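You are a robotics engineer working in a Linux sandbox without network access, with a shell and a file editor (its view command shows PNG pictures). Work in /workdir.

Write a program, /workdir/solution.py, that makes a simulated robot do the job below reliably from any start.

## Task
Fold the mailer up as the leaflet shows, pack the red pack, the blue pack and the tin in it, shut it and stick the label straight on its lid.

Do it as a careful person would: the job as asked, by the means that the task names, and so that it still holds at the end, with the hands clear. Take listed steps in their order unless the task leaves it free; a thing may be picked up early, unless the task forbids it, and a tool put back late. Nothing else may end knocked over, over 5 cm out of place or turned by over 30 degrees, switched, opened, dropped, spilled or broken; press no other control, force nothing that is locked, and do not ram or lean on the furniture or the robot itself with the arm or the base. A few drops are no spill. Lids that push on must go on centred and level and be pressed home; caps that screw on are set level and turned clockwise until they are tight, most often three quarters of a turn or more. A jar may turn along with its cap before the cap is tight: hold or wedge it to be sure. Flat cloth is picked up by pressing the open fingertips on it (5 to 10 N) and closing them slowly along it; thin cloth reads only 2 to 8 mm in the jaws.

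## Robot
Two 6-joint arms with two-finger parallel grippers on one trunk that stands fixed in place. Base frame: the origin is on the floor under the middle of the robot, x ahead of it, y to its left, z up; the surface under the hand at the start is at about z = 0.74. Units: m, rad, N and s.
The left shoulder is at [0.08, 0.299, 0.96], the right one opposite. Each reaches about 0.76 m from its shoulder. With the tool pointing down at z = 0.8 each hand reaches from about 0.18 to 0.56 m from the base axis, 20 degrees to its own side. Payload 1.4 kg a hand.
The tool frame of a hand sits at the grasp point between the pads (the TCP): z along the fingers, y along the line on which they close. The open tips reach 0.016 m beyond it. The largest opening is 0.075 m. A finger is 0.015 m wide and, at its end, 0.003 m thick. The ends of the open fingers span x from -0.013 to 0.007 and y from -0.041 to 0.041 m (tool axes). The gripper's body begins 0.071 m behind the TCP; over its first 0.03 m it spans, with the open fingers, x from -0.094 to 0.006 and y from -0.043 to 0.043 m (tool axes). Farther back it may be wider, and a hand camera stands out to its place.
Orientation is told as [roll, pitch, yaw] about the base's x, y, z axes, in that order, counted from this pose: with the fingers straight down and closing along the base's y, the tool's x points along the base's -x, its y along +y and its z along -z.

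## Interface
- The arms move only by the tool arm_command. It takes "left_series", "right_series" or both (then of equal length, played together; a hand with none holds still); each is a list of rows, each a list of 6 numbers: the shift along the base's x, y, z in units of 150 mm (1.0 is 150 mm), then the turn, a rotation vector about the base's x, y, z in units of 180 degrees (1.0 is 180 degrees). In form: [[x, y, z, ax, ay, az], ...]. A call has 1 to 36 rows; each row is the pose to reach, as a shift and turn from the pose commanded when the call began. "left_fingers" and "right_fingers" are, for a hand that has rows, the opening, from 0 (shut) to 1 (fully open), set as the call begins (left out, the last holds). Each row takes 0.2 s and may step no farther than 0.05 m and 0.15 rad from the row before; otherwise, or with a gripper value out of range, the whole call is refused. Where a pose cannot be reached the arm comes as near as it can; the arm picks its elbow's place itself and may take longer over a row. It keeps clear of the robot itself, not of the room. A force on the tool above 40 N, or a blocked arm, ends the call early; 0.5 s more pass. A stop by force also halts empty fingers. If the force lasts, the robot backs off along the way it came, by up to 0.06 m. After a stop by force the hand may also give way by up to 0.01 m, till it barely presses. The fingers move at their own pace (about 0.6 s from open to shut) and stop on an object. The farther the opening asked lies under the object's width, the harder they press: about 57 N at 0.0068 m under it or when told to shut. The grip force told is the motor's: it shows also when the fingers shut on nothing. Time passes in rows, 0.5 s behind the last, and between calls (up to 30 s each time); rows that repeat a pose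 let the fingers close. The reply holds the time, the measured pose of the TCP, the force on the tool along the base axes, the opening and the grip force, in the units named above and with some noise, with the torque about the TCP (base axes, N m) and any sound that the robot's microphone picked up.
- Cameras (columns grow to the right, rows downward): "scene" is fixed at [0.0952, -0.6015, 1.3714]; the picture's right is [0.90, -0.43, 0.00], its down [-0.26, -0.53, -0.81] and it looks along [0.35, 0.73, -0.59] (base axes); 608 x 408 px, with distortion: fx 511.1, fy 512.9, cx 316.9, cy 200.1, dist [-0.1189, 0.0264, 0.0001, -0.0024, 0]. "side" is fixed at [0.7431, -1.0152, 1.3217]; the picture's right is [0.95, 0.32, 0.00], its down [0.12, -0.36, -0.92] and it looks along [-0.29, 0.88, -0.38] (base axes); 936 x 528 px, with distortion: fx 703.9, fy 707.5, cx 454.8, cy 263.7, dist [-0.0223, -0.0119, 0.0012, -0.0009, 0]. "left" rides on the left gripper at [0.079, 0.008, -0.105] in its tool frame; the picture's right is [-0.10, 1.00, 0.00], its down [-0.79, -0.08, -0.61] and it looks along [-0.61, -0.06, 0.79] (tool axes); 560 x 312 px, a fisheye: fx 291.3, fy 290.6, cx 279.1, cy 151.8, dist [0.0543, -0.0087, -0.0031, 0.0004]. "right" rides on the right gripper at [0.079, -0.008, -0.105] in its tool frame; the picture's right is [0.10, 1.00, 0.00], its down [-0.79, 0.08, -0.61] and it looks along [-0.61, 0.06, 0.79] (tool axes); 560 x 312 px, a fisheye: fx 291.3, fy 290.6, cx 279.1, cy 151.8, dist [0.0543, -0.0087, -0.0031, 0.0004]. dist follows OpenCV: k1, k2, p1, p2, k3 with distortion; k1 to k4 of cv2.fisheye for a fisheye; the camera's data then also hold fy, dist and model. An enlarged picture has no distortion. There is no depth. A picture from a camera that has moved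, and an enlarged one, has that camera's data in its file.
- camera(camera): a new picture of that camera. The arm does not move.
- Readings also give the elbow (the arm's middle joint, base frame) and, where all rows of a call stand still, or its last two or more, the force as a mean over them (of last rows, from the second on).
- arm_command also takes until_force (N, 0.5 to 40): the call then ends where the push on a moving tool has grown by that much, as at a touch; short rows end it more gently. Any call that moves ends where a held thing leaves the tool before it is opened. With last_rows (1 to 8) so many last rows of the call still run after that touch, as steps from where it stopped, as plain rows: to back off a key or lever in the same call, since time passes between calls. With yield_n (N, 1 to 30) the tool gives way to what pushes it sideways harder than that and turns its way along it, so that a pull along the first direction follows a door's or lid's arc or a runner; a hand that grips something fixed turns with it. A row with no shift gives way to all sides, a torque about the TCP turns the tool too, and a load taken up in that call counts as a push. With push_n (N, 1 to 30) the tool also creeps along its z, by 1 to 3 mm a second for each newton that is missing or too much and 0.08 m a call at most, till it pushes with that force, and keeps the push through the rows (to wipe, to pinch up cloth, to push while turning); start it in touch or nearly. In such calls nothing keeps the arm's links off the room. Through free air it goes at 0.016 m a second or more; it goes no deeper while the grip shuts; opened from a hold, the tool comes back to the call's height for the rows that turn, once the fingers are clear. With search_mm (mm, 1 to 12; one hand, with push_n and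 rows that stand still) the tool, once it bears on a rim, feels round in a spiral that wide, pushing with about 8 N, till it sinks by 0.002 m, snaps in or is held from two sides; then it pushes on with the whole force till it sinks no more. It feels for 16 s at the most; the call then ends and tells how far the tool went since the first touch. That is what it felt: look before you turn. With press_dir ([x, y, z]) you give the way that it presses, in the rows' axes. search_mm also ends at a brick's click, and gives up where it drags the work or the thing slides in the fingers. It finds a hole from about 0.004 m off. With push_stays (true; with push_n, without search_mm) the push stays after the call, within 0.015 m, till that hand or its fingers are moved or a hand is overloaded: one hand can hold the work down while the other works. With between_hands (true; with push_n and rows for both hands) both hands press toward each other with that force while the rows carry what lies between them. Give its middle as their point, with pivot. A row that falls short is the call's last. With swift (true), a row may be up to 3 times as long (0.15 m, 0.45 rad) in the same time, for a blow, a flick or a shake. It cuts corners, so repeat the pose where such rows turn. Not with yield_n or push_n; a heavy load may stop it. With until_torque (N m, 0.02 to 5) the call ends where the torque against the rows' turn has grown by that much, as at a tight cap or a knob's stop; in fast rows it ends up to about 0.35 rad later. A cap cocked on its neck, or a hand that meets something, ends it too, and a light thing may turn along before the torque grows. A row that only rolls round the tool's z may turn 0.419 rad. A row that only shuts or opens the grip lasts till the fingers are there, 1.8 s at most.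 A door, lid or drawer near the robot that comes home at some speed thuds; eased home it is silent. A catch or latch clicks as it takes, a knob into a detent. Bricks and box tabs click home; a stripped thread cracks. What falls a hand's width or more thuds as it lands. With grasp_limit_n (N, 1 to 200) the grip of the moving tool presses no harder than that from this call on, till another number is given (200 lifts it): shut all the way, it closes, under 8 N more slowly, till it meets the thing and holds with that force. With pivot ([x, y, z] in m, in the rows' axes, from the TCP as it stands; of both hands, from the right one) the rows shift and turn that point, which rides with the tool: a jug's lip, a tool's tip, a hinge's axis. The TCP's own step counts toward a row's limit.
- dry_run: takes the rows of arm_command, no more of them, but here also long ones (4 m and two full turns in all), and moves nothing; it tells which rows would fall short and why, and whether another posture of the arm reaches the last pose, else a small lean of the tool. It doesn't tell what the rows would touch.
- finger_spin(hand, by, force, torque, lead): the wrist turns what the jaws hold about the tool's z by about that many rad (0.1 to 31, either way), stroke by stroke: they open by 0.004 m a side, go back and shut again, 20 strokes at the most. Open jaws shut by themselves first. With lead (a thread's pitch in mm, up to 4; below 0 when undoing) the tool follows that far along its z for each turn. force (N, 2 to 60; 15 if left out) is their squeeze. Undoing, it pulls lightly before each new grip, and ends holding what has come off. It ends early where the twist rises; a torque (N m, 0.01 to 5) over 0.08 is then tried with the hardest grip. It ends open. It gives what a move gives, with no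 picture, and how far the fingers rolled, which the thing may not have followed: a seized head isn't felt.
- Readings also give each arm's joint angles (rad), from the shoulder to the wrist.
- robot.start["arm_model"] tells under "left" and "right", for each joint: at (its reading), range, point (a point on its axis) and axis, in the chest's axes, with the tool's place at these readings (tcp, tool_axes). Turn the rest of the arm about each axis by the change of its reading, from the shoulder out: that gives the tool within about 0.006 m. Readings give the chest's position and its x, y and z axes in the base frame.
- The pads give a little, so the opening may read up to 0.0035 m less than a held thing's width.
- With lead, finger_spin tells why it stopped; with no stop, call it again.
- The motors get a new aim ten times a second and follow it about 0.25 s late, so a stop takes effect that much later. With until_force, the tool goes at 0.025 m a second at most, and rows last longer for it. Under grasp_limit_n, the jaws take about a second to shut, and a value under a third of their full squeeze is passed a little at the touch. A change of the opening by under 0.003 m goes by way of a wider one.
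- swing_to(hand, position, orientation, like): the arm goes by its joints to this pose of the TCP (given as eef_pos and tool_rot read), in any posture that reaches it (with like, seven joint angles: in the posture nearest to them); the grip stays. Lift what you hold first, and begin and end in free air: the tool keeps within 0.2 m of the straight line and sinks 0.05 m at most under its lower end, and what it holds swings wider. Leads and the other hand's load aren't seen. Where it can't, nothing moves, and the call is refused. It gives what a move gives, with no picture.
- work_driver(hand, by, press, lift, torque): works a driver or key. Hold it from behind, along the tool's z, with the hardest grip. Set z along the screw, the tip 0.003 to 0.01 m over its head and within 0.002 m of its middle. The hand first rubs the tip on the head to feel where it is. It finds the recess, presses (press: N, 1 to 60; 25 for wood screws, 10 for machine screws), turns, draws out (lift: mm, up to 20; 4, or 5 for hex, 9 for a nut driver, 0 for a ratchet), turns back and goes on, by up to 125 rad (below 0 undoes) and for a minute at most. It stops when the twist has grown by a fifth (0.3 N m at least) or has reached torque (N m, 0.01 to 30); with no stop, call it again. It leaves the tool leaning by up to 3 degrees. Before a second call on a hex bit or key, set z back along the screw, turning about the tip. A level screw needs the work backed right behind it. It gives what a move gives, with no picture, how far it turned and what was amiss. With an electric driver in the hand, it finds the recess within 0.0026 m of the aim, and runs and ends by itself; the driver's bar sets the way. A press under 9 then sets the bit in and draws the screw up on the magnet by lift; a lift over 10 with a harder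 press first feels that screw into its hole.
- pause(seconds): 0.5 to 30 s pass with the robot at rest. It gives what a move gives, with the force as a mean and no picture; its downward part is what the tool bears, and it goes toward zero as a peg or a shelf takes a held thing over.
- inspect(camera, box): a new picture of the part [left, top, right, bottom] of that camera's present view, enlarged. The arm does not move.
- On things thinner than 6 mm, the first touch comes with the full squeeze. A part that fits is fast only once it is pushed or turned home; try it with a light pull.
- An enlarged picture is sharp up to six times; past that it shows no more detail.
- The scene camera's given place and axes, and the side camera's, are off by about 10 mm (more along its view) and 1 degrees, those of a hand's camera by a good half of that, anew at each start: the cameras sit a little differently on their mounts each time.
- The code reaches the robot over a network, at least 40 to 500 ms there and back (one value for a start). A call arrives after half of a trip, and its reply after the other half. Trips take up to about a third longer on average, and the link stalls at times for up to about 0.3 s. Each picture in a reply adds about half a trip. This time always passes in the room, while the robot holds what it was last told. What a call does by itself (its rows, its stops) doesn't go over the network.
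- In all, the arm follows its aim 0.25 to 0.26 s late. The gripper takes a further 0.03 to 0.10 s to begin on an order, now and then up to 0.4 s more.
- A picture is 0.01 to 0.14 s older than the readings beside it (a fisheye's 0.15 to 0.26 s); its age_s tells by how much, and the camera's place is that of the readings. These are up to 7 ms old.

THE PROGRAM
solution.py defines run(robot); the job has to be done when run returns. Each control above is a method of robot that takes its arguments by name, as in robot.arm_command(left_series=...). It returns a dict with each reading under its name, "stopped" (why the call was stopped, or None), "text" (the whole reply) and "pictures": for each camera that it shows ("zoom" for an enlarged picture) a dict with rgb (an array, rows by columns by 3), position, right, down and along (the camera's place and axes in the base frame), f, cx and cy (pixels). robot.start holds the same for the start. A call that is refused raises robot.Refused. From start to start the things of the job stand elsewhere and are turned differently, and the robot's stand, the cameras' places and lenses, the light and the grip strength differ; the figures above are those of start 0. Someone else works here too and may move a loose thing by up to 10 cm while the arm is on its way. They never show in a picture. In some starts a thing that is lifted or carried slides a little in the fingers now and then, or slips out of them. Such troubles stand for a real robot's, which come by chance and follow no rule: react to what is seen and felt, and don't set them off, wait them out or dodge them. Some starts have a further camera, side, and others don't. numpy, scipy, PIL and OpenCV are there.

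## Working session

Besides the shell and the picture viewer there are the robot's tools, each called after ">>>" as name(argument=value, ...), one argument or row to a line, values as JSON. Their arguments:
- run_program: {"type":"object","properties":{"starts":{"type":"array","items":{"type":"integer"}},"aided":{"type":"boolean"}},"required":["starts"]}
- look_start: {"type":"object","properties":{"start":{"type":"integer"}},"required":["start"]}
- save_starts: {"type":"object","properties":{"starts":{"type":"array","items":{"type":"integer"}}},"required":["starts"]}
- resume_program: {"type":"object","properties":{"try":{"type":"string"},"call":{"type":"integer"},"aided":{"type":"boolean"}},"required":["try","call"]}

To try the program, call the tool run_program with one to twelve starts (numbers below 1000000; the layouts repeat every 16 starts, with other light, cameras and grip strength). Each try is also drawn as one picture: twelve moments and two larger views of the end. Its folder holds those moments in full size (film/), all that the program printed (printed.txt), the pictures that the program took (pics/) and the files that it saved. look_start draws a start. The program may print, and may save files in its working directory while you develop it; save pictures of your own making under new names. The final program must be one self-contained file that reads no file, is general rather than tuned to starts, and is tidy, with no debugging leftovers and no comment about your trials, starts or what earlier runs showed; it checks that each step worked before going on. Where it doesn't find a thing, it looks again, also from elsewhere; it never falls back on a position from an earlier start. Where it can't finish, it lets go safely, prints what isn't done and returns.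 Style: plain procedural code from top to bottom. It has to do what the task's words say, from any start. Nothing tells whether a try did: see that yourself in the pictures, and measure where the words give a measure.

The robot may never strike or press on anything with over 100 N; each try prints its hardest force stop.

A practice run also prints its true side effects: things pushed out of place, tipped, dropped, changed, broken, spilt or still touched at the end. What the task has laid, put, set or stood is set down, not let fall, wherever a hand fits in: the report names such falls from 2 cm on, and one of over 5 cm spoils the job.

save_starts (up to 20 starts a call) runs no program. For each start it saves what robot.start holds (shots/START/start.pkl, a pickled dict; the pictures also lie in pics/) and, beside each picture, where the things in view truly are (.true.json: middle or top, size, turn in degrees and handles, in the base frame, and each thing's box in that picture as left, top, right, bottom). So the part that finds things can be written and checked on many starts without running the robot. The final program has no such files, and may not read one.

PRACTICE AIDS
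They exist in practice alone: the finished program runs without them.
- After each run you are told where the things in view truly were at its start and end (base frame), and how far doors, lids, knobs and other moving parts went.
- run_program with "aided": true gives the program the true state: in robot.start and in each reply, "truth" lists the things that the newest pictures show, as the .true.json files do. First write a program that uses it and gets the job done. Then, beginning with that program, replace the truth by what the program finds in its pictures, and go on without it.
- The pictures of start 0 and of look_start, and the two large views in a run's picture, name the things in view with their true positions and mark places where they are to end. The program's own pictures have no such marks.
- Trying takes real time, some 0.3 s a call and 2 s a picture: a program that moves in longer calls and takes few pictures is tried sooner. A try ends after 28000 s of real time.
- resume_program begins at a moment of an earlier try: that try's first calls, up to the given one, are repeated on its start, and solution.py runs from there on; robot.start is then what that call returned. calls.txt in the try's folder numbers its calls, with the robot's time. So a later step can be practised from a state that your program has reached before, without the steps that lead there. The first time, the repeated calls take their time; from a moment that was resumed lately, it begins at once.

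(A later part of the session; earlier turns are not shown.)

```bash
cd /workdir; ls; wc -l src/*; cat src/i_shut.py
```

```text
all16
bak
build
dev
devsol
last
last_pics
log
off
pics
runs
shots
solution.py
src
start0
sub.py
tmp
   411 src/a_core.py
   142 src/b_card.py
   145 src/c_calib.py
    73 src/d_shapes.py
   227 src/d_sight.py
   217 src/e_tools.py
    74 src/e_wares.py
   120 src/e_xplan.py
   204 src/f_fold.py
   176 src/g_sides.py
    82 src/h_pack.py
   141 src/i_shut.py
    96 src/j_label.py
    57 src/k_main.py
  2165 total
# ---------------------------------------------------------------- shutting the lid

def wing_path(hand, start=0):
    """One finger of the open hand folds a wing over, so that the other comes to lie behind the lid."""
    wing, marks = 'wing ' + letter(hand), [start - 18, start + 25, 115, 138]
    path = [against(hand, wing, {wing: a, 'back': np.interp(a, marks, [min(S['angles']['back'], 91), 92.5, 92, 91]),
                                 'lid': np.interp(a, marks, [0, 7, 2, -2])}, (166, 123),
                    (np.interp(a, [0, 100], [70, 90]), np.interp(a, [0, 138], [-5, 0]), 42),
                    np.interp(a, marks, [0, 3.8 if start < 20 else 1.5, 2.2, 2.5]))
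            for a in np.linspace(marks[0], marks[-1], 8)]
    path = [(T @ shift([0, -0.03 * side_of(hand), 0]), force) for T, force in path]
    return [shift(way(hand, 0, 0.03, 0)) @ path[0][0]] + path


def squeeze_wing(hand):
    """Fold a wing and squeeze it flat on the lid, from where it springs back to square."""
    step('wing')  #DEV
    wing = 'wing ' + letter(hand)
    path = wing_path(hand, min(S['angles'].setdefault(wing, 0), 75))
    go(hand, path[0], 0.058)
    move({hand: path[1:]}, speed=0.07, spin=0.8)
    S[hand]['opening'] = 0.0115
    move({hand: [at(hand, 52, 59, 108, 90, 0, 42)]}, speed=0.02, wait=16)
    tell('  wing %.1f ' % (S['reply'][hand + '_width'] * 1000) + tip(hand), ['back', 'lid', wing])  #DEV
    S[hand]['opening'] = 0.075
    move({hand: [aimed(hand), at(hand, 32, 62, 108, 90, 0, 42), at(hand, 32, 115, 125, 90, 0, 42)]})
    S['angles'][wing] = 92


def fold_wing(hand):
    step('wing hold')  #DEV
    wing = 'wing ' + letter(hand)
    work = {'left': [front_grip('left')]} if hand == 'left' else lid_work()
    work[hand] += wing_path(hand)[::2] + [at(hand, 32, 62, 108, 90, 0, 42)]
    bring(other(hand), work)
    press_down(other(hand), 12)
    observe()
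    for least in (88, 85, 80):
        if S['angles'].get(wing, 0) < least:
            squeeze_wing(hand)
            observe()
    if S['angles'][wing] < 75:
        raise Trouble(f'the {hand} wing sprang back')


def tuck_grip(angle, lid=4):
    return gripping('right', 'tuck', {'tuck': angle, 'lid': lid}, (252, 48), 62, -1)


def astride(lid, tuck, opening, force=0, drag=0):
    """The left hand's jaws astride the corner between the lid and the tuck flap, with the front finger on the flap.

    Its force aims at the foot of the back wall, so that it bends only the flap; the drag turns the lid."""
    angles = {'back': 91, 'lid': lid, 'tuck': tuck}
    flap, R = panel_frames(S['box'], angles)['tuck'], S['box'][:3, :3] @ ry(16 - lid)
    T = touching(pose(R @ rx(-28) @ rz(-90) @ DOWN, app(flap, [0.258, -0.008, -HALF])), flap[:3, 2])
    toward = unit(app(S['box'], [0.0565, -0.008, 0]) - T[:3, 3])
    return shift((opening / 2 + 0.001) * R[:, 0]) @ T, force * toward - drag * R[:, 0]


def on_lid(lid, back, force=0):
    """The rear finger of the open left hand on the lid."""
    T, force = against('left', 'lid', {'back': 91, 'lid': lid}, (202, -8), (-90, back, 28), force)
    return T @ shift([0, -S['left']['opening'] / 2 * np.sign(T[:3, 1] @ S['box'][:3, 0]), 0]), force


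def on_side_wall():
    return touching(at('right', 5, 93, 59.5, -20, -12, 38), -UP)


def lid_work():
    grip = roomiest('right', label_grips(), peel_path)
    return {'left': [raised(astride(4, 75, 0.052)[0], 0.015), astride(72, 124, 0.032)],
            'right': [drawn_back(tuck_grip(0), 0.035), tuck_grip(78), drawn_back(tuck_grip(78), 0.05), on_side_wall(),
                      *laying_path(grip)[::3]]}


def land_on_tuck(lid, force):
    tuck = S['angles']['tuck']
    go('left', drawn_back(astride(lid, tuck, 0.052)[0], 0.022), 0.052)
    settle(['left'])
    move({'left': [astride(lid, tuck, 0.052), astride(lid, tuck + 3, 0.052, force)]}, speed=0.04)
    tell('  landed ' + tip('left'), ['back', 'lid', 'tuck'])  #DEV


def pin_side():
    T = on_side_wall()
    go('right', raised(T, 0.008), 0)
    settle(['right'])
    move({'right': [raised(T, -0.001), (T, -15 * UP)]}, speed=0.03)
    tell('  pin ' + tip('right') + tip('left'), ['back', 'lid', 'tuck'])  #DEV


def tuck_in(lid, force):
    """Bend the tuck flap sharply, lead it down inside the front wall, and press the lid home."""
    steer({'left': [astride(lid, tuck, 0.052, force) for tuck in (92, 107, 120)]}, 3)
    S['left']['opening'] = 0.032
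    steer({'left': [astride(lid + 3, 124, 0.032, 1.5, 1.5)]
           + [astride(a, 124, 0.032, 2, 3.3) for a in (20, 35, 50, 62, 72) if a > lid + 8]})
    S['left']['opening'] = 0.036
    move({'left': [on_lid(73, -5, 1.5)]}, speed=0.05)
    tell('  off ' + tip('left'), ['back', 'lid', 'tuck'])  #DEV
    S['left']['opening'] = 0.046
    move({'left': [on_lid(90, -5, 3), on_lid(90, -5, 6)]}, speed=0.04, wait=15)
    tell('  pressed ' + tip('left'))  #DEV
    S['angles'].update(dict(back=90, lid=90, tuck=90) if lag('left')[2] < 0.008 else dict(lid=45, tuck=60))
    let_go('right', 0.04)
    let_go('left', 0.07)


def lid_angle():
    return S['angles']['back'] + S['angles'].get('lid', 0) - 91


def shut_lid():
    """The right hand creases the tuck flap and hands it over to the left, then pins the mailer while that shuts it."""
    step('crease')  #DEV
    if lid_angle() < 20:
        tuck = S['angles'].get('tuck', 0)
        if not S['holder']:
            bring('left', lid_work())
            press_down('left', 12)
        take('right', tuck_grip(tuck, S['angles'].get('lid', 0)))
        S['angles'].update(lid=6, tuck=75)
        move({'right': [tuck_grip(max(tuck, 40)), (tuck_grip(80), -UP)]}, spin=0.8)
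        leave_front()
        observe(['left'])
        mark('creased')  #DEV
        step('tuck')  #DEV
        land_on_tuck(lid_angle(), 3.2)
        release('right', 0.016, 0.05)
        pin_side()
        tuck_in(4, 4)
    elif lid_angle() < 82:
        step('retuck')  #DEV
        pin_side()
        land_on_tuck(lid_angle(), 0.5)
        tuck_in(min(lid_angle(), 45), 2.5)
    observe()
    if lid_angle() < 82:
        raise Trouble('the lid sprang open')
```

```bash
cd /workdir; diff bak/src_0555/i_shut.py src/i_shut.py; cat src/e_xplan.py
```

```text
50,53c50,58
< def astride(lid, depth, push=0, drag=0, behind=0):
<     """The left hand's jaws astride the corner between the lid and the tuck flap; the deeper, the sharper they bend it."""
<     M = carried('lid', {'back': 91, 'lid': lid}, 'floor') @ inv(carried('lid', {'back': 90, 'lid': 17}, 'floor'))
<     return M @ at('left', 18 + behind, -8, 165 - depth, -90, 0, 28), M[:3, :3] @ way('left', -drag, 0, -push)
---
> def astride(lid, tuck, opening, force=0, drag=0):
>     """The left hand's jaws astride the corner between the lid and the tuck flap, with the front finger on the flap.
> 
>     Its force aims at the foot of the back wall, so that it bends only the flap; the drag turns the lid."""
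>     angles = {'back': 91, 'lid': lid, 'tuck': tuck}
>     flap, R = panel_frames(S['box'], angles)['tuck'], S['box'][:3, :3] @ ry(16 - lid)
>     T = touching(pose(R @ rx(-28) @ rz(-90) @ DOWN, app(flap, [0.258, -0.008, -HALF])), flap[:3, 2])
>     toward = unit(app(S['box'], [0.0565, -0.008, 0]) - T[:3, 3])
>     return shift((opening / 2 + 0.001) * R[:, 0]) @ T, force * toward - drag * R[:, 0]
68c73
<     return {'left': [astride(4, -15), astride(72, 22)],
---
>     return {'left': [raised(astride(4, 75, 0.052)[0], 0.015), astride(72, 124, 0.032)],
73,79c78,83
< def steer(hand, path):
<     """Go through a path step by step, adding whatever force it takes to keep the fingertips on it."""
<     extra = np.zeros(3)
<     for T, force in path:
<         move({hand: [(T, force + extra)]}, speed=0.06)
<         extra = np.clip(extra - lag(hand) * [120, 120, 240], -3, 3)
<         tell('  steer ' + tip(hand), ['back', 'lid', 'tuck'])  #DEV
---
> def land_on_tuck(lid, force):
>     tuck = S['angles']['tuck']
>     go('left', drawn_back(astride(lid, tuck, 0.052)[0], 0.022), 0.052)
>     settle(['left'])
>     move({'left': [astride(lid, tuck, 0.052), astride(lid, tuck + 3, 0.052, force)]}, speed=0.04)
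>     tell('  landed ' + tip('left'), ['back', 'lid', 'tuck'])  #DEV
82,91c86,88
< def tuck_in():
<     """The left hand takes the bent corner over from the right one, and leads the flap down inside the front wall."""
<     step('tuck')  #DEV
<     go('left', astride(4, -15)[0], 0.044)
<     settle(['left'])
<     move({'left': [astride(4, 1, 3.5, -1)]}, speed=0.04)
<     release('right', 0.016, 0.05)
<     tell('  handed ' + tip('left'))  #DEV
<     pin = on_side_wall()
<     go('right', raised(pin, 0.008), 0)
---
> def pin_side():
>     T = on_side_wall()
>     go('right', raised(T, 0.008), 0)
93,99c90,100
<     move({'right': [raised(pin, -0.001), (pin, -13 * UP)]}, speed=0.03)
<     tell('  pin ' + tip('right'))  #DEV
<     steer('left', [astride(4, 11, 4.8, -1.2, 2), astride(4, 19, 3.8, -1, 5)])
<     S['left']['opening'] = 0.03
<     steer('left', [astride(8, 22, 3, 1.5), astride(20, 22, 3, 3)])
<     steer('left', [astride(lid, 22, 2.8, 2.5) for lid in (35, 50, 62, 72)])
<     S['left']['opening'] = 0.034
---
>     move({'right': [raised(T, -0.001), (T, -15 * UP)]}, speed=0.03)
>     tell('  pin ' + tip('right') + tip('left'), ['back', 'lid', 'tuck'])  #DEV
> 
> 
> def tuck_in(lid, force):
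>     """Bend the tuck flap sharply, lead it down inside the front wall, and press the lid home."""
>     steer({'left': [astride(lid, tuck, 0.052, force) for tuck in (92, 107, 120)]}, 3)
>     S['left']['opening'] = 0.032
>     steer({'left': [astride(lid + 3, 124, 0.032, 1.5, 1.5)]
>            + [astride(a, 124, 0.032, 2, 3.3) for a in (20, 35, 50, 62, 72) if a > lid + 8]})
>     S['left']['opening'] = 0.036
100a102
>     tell('  off ' + tip('left'), ['back', 'lid', 'tuck'])  #DEV
104c106
<     S['angles'].update(back=90, lid=90, tuck=100)
---
>     S['angles'].update(dict(back=90, lid=90, tuck=90) if lag('left')[2] < 0.008 else dict(lid=45, tuck=60))
106c108
<     let_go('left', 0.04)
---
>     let_go('left', 0.07)
109,110c111,112
< def is_shut():
<     return S['angles']['back'] + S['angles'].get('lid', 0) > 173
---
> def lid_angle():
>     return S['angles']['back'] + S['angles'].get('lid', 0) - 91
114,115c116
<     if is_shut():
<         return
---
>     """The right hand creases the tuck flap and hands it over to the left, then pins the mailer while that shuts it."""
117,123c118,138
<     take('right', tuck_grip(S['angles'].get('tuck', 0), S['angles'].get('lid', 0)))
<     S['angles'].update(lid=4, tuck=76)
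<     move({'right': [tuck_grip(40), (tuck_grip(78), -UP)]}, spin=0.8)
<     leave_front()
<     observe(['left'])
<     mark('creased')  #DEV
<     tuck_in()
---
>     if lid_angle() < 20:
>         tuck = S['angles'].get('tuck', 0)
>         if not S['holder']:
>             bring('left', lid_work())
>             press_down('left', 12)
>         take('right', tuck_grip(tuck, S['angles'].get('lid', 0)))
>         S['angles'].update(lid=6, tuck=75)
>         move({'right': [tuck_grip(max(tuck, 40)), (tuck_grip(80), -UP)]}, spin=0.8)
>         leave_front()
>         observe(['left'])
>         mark('creased')  #DEV
>         step('tuck')  #DEV
>         land_on_tuck(lid_angle(), 3.2)
>         release('right', 0.016, 0.05)
>         pin_side()
>         tuck_in(4, 4)
>     elif lid_angle() < 82:
>         step('retuck')  #DEV
>         pin_side()
>         land_on_tuck(lid_angle(), 0.5)
>         tuck_in(min(lid_angle(), 45), 2.5)
125c140
<     if not is_shut():
---
>     if lid_angle() < 82:
# ---------------------------------------------------------------- choosing where the mailer stands
# A stage is (the creases' angles, {hand: poses on the way to a place}, {hand: poses at that place}).
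# All poses are given for the place where the mailer is now.

def make_dots():
    """Points all over the blank, close together along its outer edge, and their panels."""
    inner = [((u / 1000, v / 1000, 0), index) for index, panel in enumerate(PANELS.values())
             for u, v in product(range(-70, 275, 50), range(-175, 176, 50))
             if cv2.pointPolygonTest(np.float32(panel[3]), (u, v), False) > 0]
    return map(np.array, zip(*inner, *zip(RIM[RIM_FREE][::5], RIM_PANEL[RIM_FREE][::5])))


DOTS, DOT_PANEL = make_dots()


def dots_at(spots, angles):
    """The mailer as balls of no size, for spots (..., 3) of x, y and heading."""
    frames = np.array(list(panel_frames(np.eye(4), angles).values()))[DOT_PANEL]
    dots = np.einsum('nij,nj->ni', frames[:, :3, :3], DOTS) + frames[:, :3, 3]
    places = lying(*np.moveaxis(spots, -1, 0))
    return dots @ np.swapaxes(places[..., :3, :3], -1, -2) + places[..., None, :3, 3], np.zeros(len(dots))


def slide_route(a, b, count):
    """Spots between two others, so that the blank turns about its own middle."""
    def middle(spots):
        return 0.065 * np.stack([np.cos(np.radians(spots[..., 2])), np.sin(np.radians(spots[..., 2])), 0 * spots[..., 2]], -1)
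    route = np.linspace(a + middle(a), b + middle(b), count + 1, axis=-2)[..., 1:, :]
    return route - middle(route)


def stage_room(stage, spots, origin):
    """For each spot, the room that a stage has there and on the way from the origin, and the balls that it sweeps."""
    angles, ride, work = stage
    room, swept = [spots[:, 0] - S['edge'] - 0.03], [dots_at(slide_route(origin, spots, 5), angles)]
    for hand, steps, route in ([(h, steps, slide_route(origin, spots, len(steps))) for h, steps in ride.items()]
                               + [(h, steps, spots[:, None]) for h, steps in work.items()]):
        q, spare = solve(hand, lying(*np.moveaxis(route, -1, 0)) @ inv(S['box']) @ [with_force(step)[0] for step in steps])
        middles, radii = arm_balls(hand, q, 0.03)
        some = np.r_[0:2 * len(FINGER):7, 2 * len(FINGER):len(radii) - 10]
        swept.append((middles[..., some, :], radii[some]))
        room += [0.1 * spare.min(1) + 0.004, pedestal_gap(hand, q, 0.03).min(1)]
    for block in [S['things'][name] for name in S['things'] if name not in WARES]:
        cramped = np.maximum(0, 0.02 - block_gap(dots_at(origin, angles), block)) * (np.ndim(origin) == 1)
        room.append((block_gap(swept[0], block) + np.linspace(cramped, 0, 5, axis=-1)).min(1) + 0.006)
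        room += [block_gap(balls, block).min(1) - 0.004 for balls in swept[1:]]
    return np.min(room, 0), swept


def spot_grid(origin):
    return np.array([origin] + [(x, y, a) for x in np.arange(max(0.29, S['edge'] + 0.045), 0.47, 0.02)
                                for y in np.arange(-0.1, 0.23, 0.025) for a in range(-24, 25, 6)])


def worth(room):
    return np.minimum(room, 0.02) + 20 * np.minimum(room - 0.008, 0)


def bother(spots, origin, swept):
    """The price of a long slide, and of each ware that has to make way."""
    hits = [np.min([block_gap(balls, S['things'][name]).min(1) for balls in swept], 0) < 0.012 for name in WARES if name in S['things']]
    return 0.025 * np.linalg.norm((spots - origin) * [1, 1, 0.003], axis=1) + 0.003 * sum(hits)


def plan_places(stages):
    """A score, a spot for each stage (for the first, the present one) and all balls that are swept."""
    origin, least, toll, places, sweeps = spot_of(S['box']), 0.02, 0, [], []
    for stage in stages:
        spots = spot_grid(origin) if places else origin[None]
        room, swept = stage_room(stage, spots, origin)
        cost = bother(spots, origin, swept)
        best = np.argmax(worth(room) - cost)
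        origin, least, toll = spots[best], min(least, room[best]), toll + cost[best]
        places.append(origin)
        sweeps += [(middles[best], radii) for middles, radii in swept]
        if least < -0.01:
            return -np.inf, None, None
    return least - toll, places, sweeps


def best_plan(choices):
    """Of {choice: stages}, the best choice and its spots; the wares are moved out of its way."""
    plans = {choice: plan_places(stages) for choice, stages in choices.items()}
    choice = max(plans, key=lambda choice: plans[choice][0])
    if plans[choice][1] is None:
        raise Trouble('there is no room to work on the mailer')
    print('   plan', STEP[0], choice, round(plans[choice][0] * 1000), *[(p*[100,100,1]).round().astype(int) for p in plans[choice][1]])  #DEV
    make_way(plans[choice][2])
    return choice, plans[choice][1]


def has_room(work, least=0.0):
    here = spot_of(S['box'])
    return stage_room((S['angles'], {}, work), here[None], here)[0][0] > least


def free_place(name, grasp, sweeps):
    """A place for a ware toward the far left corner, and its distance from all things and from what will be swept."""
    half, xs = np.array(SIZES[name]) / 2, np.arange(S['edge'] + 0.06, 0.68, 0.015)
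    spots = np.array([(x, y, TABLE + half[2]) for x in xs for y in np.arange(0.14, 0.45, 0.015)])
    places = np.array([shift(spot) for spot in spots])
    q, rooms = solve('left', [places @ grasp, places @ grasp_on(name, 42)])
    gaps = [*(rooms - 0.03), *pedestal_gap('left', q, 0.07)]
    hand = spots[:, None] + [[0.028 - half[0], 0, 0], [half[0] - 0.028, 0, 0], [0, -0.017, 0], [0, 0.017, 0]], 0.03
    gaps += [block_gap(hand, block) - 0.015 * (n not in WARES) for n, block in S['things'].items() if n != name]
    for middles, radii in sweeps + [dots_at(spot_of(S['box']), S['angles'])]:
        low = middles[..., 2] - radii < TABLE + 0.045
        beyond = np.maximum(np.abs(middles[low] - spots[:, None]) - half, 0)
        gaps.append((np.linalg.norm(beyond, axis=2) - np.broadcast_to(radii, low.shape)[low]).min(1, initial=1))
    gaps = np.minimum(np.min(gaps, 0), 0.02)
    best = (gaps + spots[:, :2] @ [0.01, 0.02]).argmax()
    return places[best], gaps[best]


def make_way(sweeps):
    """Move the wares that lie where the mailer or the arms will pass, if there is a better place for them."""
    for name in 2 * [name for name in WARES if name in S['things'] and S['holder'] != 'left']:
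        gap = min(block_gap(balls, S['things'][name]).min() for balls in sweeps)
        if gap < 0.007 and free_place(name, grasp_on(name, 25), sweeps)[1] > max(gap + 0.008, 0.002):
            put_aside(name, sweeps)
```

```bash
cd /workdir; cat src/a_core.py
```

```text
"""Fold a roll-end mailer, pack it, shut it and label it."""
import re
from itertools import product

import cv2
import numpy as np
from scipy.optimize import least_squares
from scipy.spatial.transform import Rotation

HANDS = ('left', 'right')
SIZES = {'tin': (0.05, 0.05, 0.021), 'red pack': (0.082, 0.043, 0.023), 'blue pack': (0.082, 0.043, 0.023)}
WARES = tuple(SIZES)
TABLE = 0.74
FEEDER = 0.815                               # the height of the label on its feeder
CARD = np.float32([165, 131, 93])            # all pictures are balanced so that the card has this colour
HALF = 0.0015                                # half the card's thickness
DOWN = np.diag([-1.0, 1.0, -1.0])            # the tool's axes with the fingers straight down
UP = np.array([0.0, 0.0, 1.0])
JOINTS = [0, 1, 3, 4, 5, 6]                  # the readings that belong to real joints
TIP = np.array([0.0005, 0.0, 0.016])         # the middle of the fingers' ends, in the tool frame
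DEAD_BAND = np.radians([0.28, 0.7, 0.55, 0.45, 0.4, 0.35])
STIFFNESS = np.array([52, 75, 70, 21, 11, 10])   # of the joints, in N m per rad
S = {}                                       # all that is known of the robot and the scene


class Trouble(Exception):
    """A step that did not work."""


# ---------------------------------------------------------------- geometry

def turn(axis, degrees):
    return Rotation.from_rotvec(np.radians(degrees) * np.asarray(axis, float)).as_matrix()


def rx(degrees):
    return turn([1, 0, 0], degrees)


def ry(degrees):
    return turn([0, 1, 0], degrees)


def rz(degrees):
    return turn([0, 0, 1], degrees)


def pose(R, p):
    T = np.eye(4)
    T[:3, :3], T[:3, 3] = R, p
    return T


def shift(p):
    return pose(np.eye(3), p)


def inv(T):
    return pose(T[:3, :3].T, -T[:3, :3].T @ T[:3, 3])


def app(T, points):
    return np.asarray(points, float) @ T[:3, :3].T + T[:3, 3]


def unit(v):
    return np.asarray(v, float) / (np.linalg.norm(v, axis=-1, keepdims=True) + 1e-12)


def nudge(x, about):
    """A small shift x[:3] and turn x[3:] about a point."""
    R = Rotation.from_rotvec(x[3:]).as_matrix()
    return pose(R, about - R @ about + x[:3])


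def between(A, B):
    """The shift and the rotation vector that lead from pose(s) A to pose(s) B."""
    R = B[..., :3, :3] @ np.swapaxes(A[..., :3, :3], -1, -2)
    turns = Rotation.from_matrix(R.reshape(-1, 3, 3)).as_rotvec().reshape(R.shape[:-1])
    return np.concatenate([B[..., :3, 3] - A[..., :3, 3], turns], -1)


def blend(A, B, t):
    return nudge(t * between(A, B), A[:3, 3]) @ A


def heading(T):
    return np.degrees(np.arctan2(T[1, 0], T[0, 0]))


def wrap(degrees, period=360):
    return (degrees + period / 2) % period - period / 2


# ---------------------------------------------------------------- arms

def make_arm(start, hand):
    """The arm's model; its errors are zero until it is calibrated."""
    m, chest = start['arm_model'][hand], np.array(start['chest position'])
    axis = unit(np.array(m['axis'])[JOINTS])
    arm = dict(at=np.array(m['at'])[JOINTS], range=np.array(m['range'])[JOINTS], axis=axis,
               point=np.array(m['point'])[JOINTS] + chest, skew=np.array([np.cross(np.eye(3), a) for a in axis]),
               tcp=pose(Rotation.from_matrix(np.array(m['tool_axes']).T).as_matrix(), m['tcp'] + chest),
               base=np.eye(4), offset=np.zeros(6), sag=np.zeros(6), tip=shift(TIP), lead=np.zeros(6),
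               push=np.zeros(3), opening=0.075, load=np.zeros((0, 4)), adrift=False)
    arm['sent'] = read_pose(start, hand)
    arm['mount'] = arm['told mount'] = inv(arm['sent'] @ arm['tip']) @ camera_pose(start['pictures'][hand])
    arm['aim'] = arm['at'].copy()
    return arm


def read_pose(reply, hand):
    return pose(Rotation.from_euler('xyz', reply[hand + '_tool_rot']).as_matrix() @ DOWN, reply[hand + '_eef_pos'])


def chain(arm, q):
    """For joint angles (..., 6): the TCP pose, and each joint's axis and a point on it."""
    q = np.asarray(q)
    T = np.broadcast_to(np.eye(4), q.shape[:-1] + (4, 4))
    axes, points = [], []
    for i in range(6):
        a, K, p = (q[..., i] - arm['at'][i])[..., None, None], arm['skew'][i], arm['point'][i]
        axes.append(T[..., :3, :3] @ arm['axis'][i])
        points.append(T[..., :3, :3] @ p + T[..., :3, 3])
        step = np.zeros(T.shape)
        step[..., :3, :3] = np.eye(3) + np.sin(a) * K + (1 - np.cos(a)) * (K @ K)
        step[..., :3, 3], step[..., 3, 3] = p - step[..., :3, :3] @ p, 1
        T = T @ step
    return T @ arm['tcp'], np.stack(axes, -2), np.stack(points, -2)


def gravity_load(arm, q):
    """Roughly the torque that the arm's own weight puts on each joint."""
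    T, axes, p = chain(arm, q)
    wrist, grip = (T @ [-0.044, 0, -0.165, 1])[..., :3], (T @ [-0.04, 0, -0.095, 1])[..., :3]
    middles = np.stack([p[..., 0, :], (p[..., 1, :] + p[..., 2, :]) / 2, (p[..., 2, :] + p[..., 3, :]) / 2,
                        p[..., 4, :], wrist, grip], -2)
    beyond = np.triu(np.ones((6, 6))) * [0, 1.4, 1.0, 0.45, 0.4, 0.7]
    lever = beyond @ middles - beyond.sum(1)[:, None] * p
    return (np.cross(lever, [0, 0, -9.81]) * axes).sum(-1)


def tip_pose(arm, q):
    """Where the fingertips truly are at these joint readings."""
    return arm['base'] @ chain(arm, q + arm['offset'] + arm['sag'] * gravity_load(arm, q))[0] @ arm['tip']


def solve_chain(arm, goal, q, rounds=40):
    """Joint angles for TCP pose(s), and how far they fall short."""
    q = np.broadcast_to(q, goal.shape[:-2] + (6,)).copy()
    weight = np.array([1, 1, 1, 0.2, 0.2, 0.2])
    low, high = arm['range'][:, 0] - 0.3, arm['range'][:, 1] + 0.3
    low[2] = 0.35
    for _ in range(rounds):
        T, axes, points = chain(arm, q)
        miss = between(T, goal) * weight
        if np.abs(miss).max() < 2e-5:
            break
        Jt = np.concatenate([np.cross(axes, T[..., None, :3, 3] - points), axes], -1) * weight
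        step = np.linalg.solve(Jt @ np.swapaxes(Jt, -1, -2) + 1e-4 * np.eye(6), Jt @ miss[..., None])[..., 0]
        q = np.clip(q + step * np.minimum(1, 0.4 / (np.abs(step).max(-1, keepdims=True) + 1e-9)), low, high)
    return q, np.linalg.norm(miss, axis=-1)


def solve(hand, goal, q=None):
    """Joint readings that put the fingertips at the pose(s), and the room left to the joints' ends (rad)."""
    arm = S[hand]
    q, miss = solve_chain(arm, inv(arm['base']) @ np.asarray(goal) @ inv(arm['tip']),
                          np.array([0.5, 0.5, 1.7, 0.6, 1.57, 0.0]) if q is None else q)
    q = q - arm['offset'] - arm['sag'] * gravity_load(arm, q)
    room = np.minimum(np.minimum(q - arm['range'][:, 0], arm['range'][:, 1] - q).min(-1), q[..., 2] - 0.45)
    return q, np.where(miss < 1e-3, room, -0.5 - 10 * miss)


def joints(hand):
    """The present joint readings, sharpened by the finer reading of the tool's pose."""
    reply = S['reply']
    return solve_chain(S[hand], read_pose(reply, hand), np.array(reply[hand + '_joint angles'])[JOINTS], 3)[0]


def where(hand):
    arm, q = S[hand], joints(hand)
    felt = np.array(S['reply'][hand + '_ft_force']) * arm['push'].any()
    return tip_pose(arm, q + 0.4 * arm['sag'] * joint_load(arm, q, felt))


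def aimed(hand):
    return tip_pose(S[hand], S[hand]['aim'])


def send(commands, **options):
    play({h: list(chain(S[h], np.array(q))[0]) for h, q in commands.items()}, **options)


def anchor(hand, T):
    """Command a TCP pose outright; rows count from the last command, which is unknown after a call that ends early."""
    S['reply'] = S['robot'].swing_to(hand=hand, position=T[:3, 3].tolist(), like=S['reply'][hand + '_joint angles'],
                                     orientation=Rotation.from_matrix(T[:3, :3] @ DOWN).as_euler('xyz').tolist())
    S[hand].update(sent=T, adrift=False)


def give_up(hands, reason):
    for h in hands:
        S[h].update(sent=read_pose(S['reply'], h), adrift=True, aim=joints(h), lead=np.zeros(6), push=np.zeros(3))
    raise Trouble(reason)


def play_rows(rows, options):
    """One call. A hand whose last rows are just out of reach stays at the last one that is not."""
    call, series = dict(options), {h: [S[h]['sent'], *rows[h]] for h in rows}
    for h in rows:
        call[h + '_series'] = (between(S[h]['sent'], rows[h]) / ([0.15] * 3 + [np.pi] * 3)).tolist()
        call[h + '_fingers'] = float(np.clip(S[h]['opening'] / 0.075, 0, 1))
    reply = S['reply'] = S['robot'].arm_command(**call)
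    S['sounds'] += reply.get('heard') or ''
    for h, poses in series.items():
        S[h]['sent'] = poses[-1]
    for h, poses in series.items():
        notes = ' '.join(reply[key].split('(')[0] for key in reply if key.startswith(h + ' hand out of reach'))
        reached = poses[max(set(range(len(poses))) - set(map(int, re.findall(r'\d+', notes))))]
        if np.linalg.norm(between(reached, poses[-1]) / ([0.03] * 3 + [0.25] * 3)) > 1:
            give_up([h], f'the {h} hand fell short of {poses[-1][:3, 3].round(3)}')
        if reached is not poses[-1] and not reply['stopped']:
            try:
                anchor(h, reached)
            except S['robot'].Refused:
                S[h]['adrift'] = True
    return reply['stopped']


def play(poses, **options):
    """Play TCP poses, in rows that are short enough. A stop by force is Trouble; what slips is left to the caller."""
    series = {h: [S[h]['sent'], *poses[h]] for h in poses}
    rows, count = {h: [] for h in series}, 0
    for i in range(len(next(iter(poses.values())))):
        steps = np.array([between(T[i], T[i + 1]) for T in series.values()])
        parts = 1 + int((np.linalg.norm(steps.reshape(-1, 2, 3), axis=2) / [0.049, 0.148]).max())
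        count += parts
        for h, T in series.items():
            rows[h] += [blend(T[i], T[i + 1], (k + 1) / parts) for k in range(parts)]
    for first in range(0, count, 36):
        part = {h: np.array(rows[h][first:first + 36]) for h in rows}
        stopped = play_rows(part, options)
        if stopped and 'left the tool' not in stopped:
            give_up(HANDS, stopped)
        if stopped:
            rest = {h: rows.get(h, [S[h]['sent']] * count) for h in HANDS}
            for h in HANDS:
                S[h].update(sent=read_pose(S['reply'], h), adrift=True)
            first += np.max([np.linalg.norm(between(S[h]['sent'], part[h])[:, :3], axis=1) for h in rows], 0).argmin()
            return play({h: rest[h][first:] for h in HANDS}, **options)


def joint_load(arm, q, force):
    """The joint torques of a force at the fingertips."""
    T, axes, points = chain(arm, q)
    return np.cross(axes, app(T, TIP) - points) @ force


def follow(tracks, pushes=None, wait=0, **options):
    """Run along joint tracks. Each command leads by the joint's dead band and by what it gives under the push."""
    commands = {}
    for h, track in tracks.items():
        arm, commands[h] = S[h], []
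        for i in list(range(len(track))) + [-1] * wait:
            arm['lead'] = np.clip(arm['lead'] + 4 * (track[i] - arm['aim']), -DEAD_BAND, DEAD_BAND)
            arm['aim'], arm['push'] = track[i], pushes[h][i] if pushes else arm['push']
            q = arm['aim'] + arm['lead'] + joint_load(arm, arm['aim'], arm['push']) / STIFFNESS
            commands[h].append(np.clip(q, arm['range'][:, 0] + 0.003, arm['range'][:, 1] - 0.003))
    send(commands, **options)


def with_force(step):
    return step if isinstance(step, tuple) else (step, np.zeros(3))


def move(paths, speed=0.1, spin=0.6, **options):
    """Take the fingertips of one or both hands straight through lists of poses, or of (pose, force to push with)."""
    last = {h: (aimed(h), S[h]['push']) for h in paths}
    rows, pushes = {h: [] for h in paths}, {h: [] for h in paths}
    for i in range(max(map(len, paths.values()))):
        goal = {h: with_force(path[min(i, len(path) - 1)]) for h, path in paths.items()}
        steps = np.array([np.r_[between(last[h][0], goal[h][0]), goal[h][1] - last[h][1]] for h in paths])
        count = 1 + int(5 * (np.linalg.norm(steps.reshape(-1, 3, 3), axis=2) / [speed, spin, 20]).max())
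        for h in paths:
            rows[h] += [blend(last[h][0], goal[h][0], (k + 1) / count) for k in range(count)]
            pushes[h] += list(np.linspace(last[h][1], goal[h][1], count + 1)[1:])
        last = goal
    tracks = {}
    for h in paths:
        tracks[h], room = solve(h, rows[h], S[h]['aim'])
        if room.min() < -0.1:
            raise Trouble(f'the {h} hand cannot reach {rows[h][room.argmin()][:3, 3].round(3)}')
    follow(tracks, pushes, **options)


def settle(hands, within=0.0012, rounds=3):
    """In free air, correct the commands until the fingertips are where they are aimed."""
    for _ in range(rounds):
        commands = {}
        for h in hands:
            arm = S[h]
            if np.linalg.norm(between(where(h), aimed(h))[:3]) > within:
                miss = arm['aim'] - joints(h)
                pull = np.clip((arm['lead'] + miss) * np.sign(miss), 0.7 * DEAD_BAND, 3 * DEAD_BAND) * np.sign(miss)
                arm['lead'] = np.where(np.abs(miss) > 0.0015, pull, arm['lead'])
                commands[h] = [np.clip(arm['aim'] + arm['lead'], arm['range'][:, 0] + 0.003, arm['range'][:, 1] - 0.003)]
        if not commands:
            break
        send(commands)


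def fingers(openings, **options):
    for h, opening in openings.items():
        S[h]['opening'] = opening
    follow({h: [S[h]['aim']] for h in openings}, wait=2, **options)


# ---------------------------------------------------------------- cameras

def keep_still():
    S['reply'] = S['robot'].pause(seconds=0.5)


def camera_pose(picture):
    R = Rotation.from_matrix(np.array([picture['right'], picture['down'], picture['along']], float).T)
    return pose(R.as_matrix(), picture['position'])


def look(camera):
    """A new picture, with the camera's calibrated pose under 'pose'."""
    picture = S['robot'].camera(camera=camera)['pictures'][camera]
    picture['camera'] = camera
    picture['joints'] = {h: joints(h) for h in HANDS}
    picture['widths'] = {h: S['reply'][h + '_width'] for h in HANDS}
    if camera in HANDS:
        picture['pose'] = where(camera) @ S[camera]['mount']
    else:
        picture['pose'] = S['fixed'].setdefault(camera, camera_pose(picture))
    return picture


def project(picture, points, C=None):
    X = app(inv(picture['pose'] if C is None else C), points)
    if picture.get('model') == 'fisheye':
        r = np.hypot(X[..., 0], X[..., 1]) + 1e-12
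        t = np.arctan2(r, X[..., 2])
        scale = t * np.polyval(list(picture['dist'])[::-1] + [1], np.minimum(t * t, 2.5)) / r
        x, y = X[..., 0] * scale, X[..., 1] * scale
    else:
        k1, k2, p1, p2, k3 = picture.get('dist', np.zeros(5))
        x, y = X[..., 0] / np.maximum(X[..., 2], 1e-3), X[..., 1] / np.maximum(X[..., 2], 1e-3)
        r2 = np.minimum(x * x + y * y, 1.0)
        scale = 1 + r2 * (k1 + r2 * (k2 + r2 * k3))
        x, y = x * scale + 2 * p1 * x * y + p2 * (r2 + 2 * x * x), y * scale + p1 * (r2 + 2 * y * y) + 2 * p2 * x * y
    return np.stack([picture['f'] * x + picture['cx'], picture.get('fy', picture['f']) * y + picture['cy']], -1)


def in_view(picture, pixels, margin=3):
    return ((pixels > margin) & (pixels < np.array(picture['rgb'].shape[1::-1]) - 1 - margin)).all(-1)


def sample(image, pixels):
    pixels = pixels.astype(np.float32)
    return cv2.remap(image, pixels[..., 0], pixels[..., 1], cv2.INTER_LINEAR, borderMode=cv2.BORDER_REPLICATE)


def smooth(picture):
    if 'smooth' not in picture:
        picture['smooth'] = cv2.GaussianBlur(picture['rgb'].astype(np.float32), (0, 0), 0.7)
    return picture['smooth']


def level_grid(low, high, cell, z):
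    """Points of a level plane, with x along the rows and y along the columns."""
    x, y = np.meshgrid(np.arange(low[0], high[0], cell), np.arange(low[1], high[1], cell), indexing='ij')
    return np.stack([x, y, np.full(x.shape, z)], -1)


def unhidden(picture):
    """Where the robot does not stand in its own picture."""
    if 'unhidden' not in picture:
        mask = np.ones(picture['rgb'].shape[:2], np.uint8)
        for hand in HANDS:
            middles, radii = arm_balls(hand, picture['joints'][hand], picture['widths'][hand])
            local = app(inv(picture['pose']), middles)
            distances = np.linalg.norm(local, axis=1)
            ahead = (distances > radii + 0.03) & (local[:, 2] > 0.25 * distances)
            for pixel, size in zip(project(picture, middles[ahead]), ((1.1 * radii + 0.004) / distances)[ahead]):
                cv2.circle(mask, np.int32(pixel).tolist(), int(size * picture['f']) + 3, 0, -1)
        if picture['camera'] in HANDS:
            mask[int(project(picture, [0.005, 0, -0.056], S[picture['camera']]['mount'])[1]):] = 0
        picture['unhidden'] = np.float32(cv2.morphologyEx(mask, cv2.MORPH_OPEN, np.ones((11, 11))))
    return picture['unhidden']


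def plan_view(picture, grid):
    """The picture's balanced colours at a grid of points, and which of them it sees."""
    pixels = project(picture, grid)
    return (sample(smooth(picture), pixels) * S['gains'].get(picture['camera'], 1),
            in_view(picture, pixels) & (sample(unhidden(picture), pixels) > 0.5))


def mosaic(pictures, grid, measure):
    """A measure of colour at a grid of points, as a mean over the pictures in which near views count most."""
    total, weights = 0, 1e-9
    for picture in pictures:
        rgb, seen = plan_view(picture, grid)
        weight = seen / ((grid - picture['pose'][:3, 3]) ** 2).sum(-1) ** 2
        total, weights = total + weight * measure(rgb), weights + weight
    return np.float32(total / weights)
```

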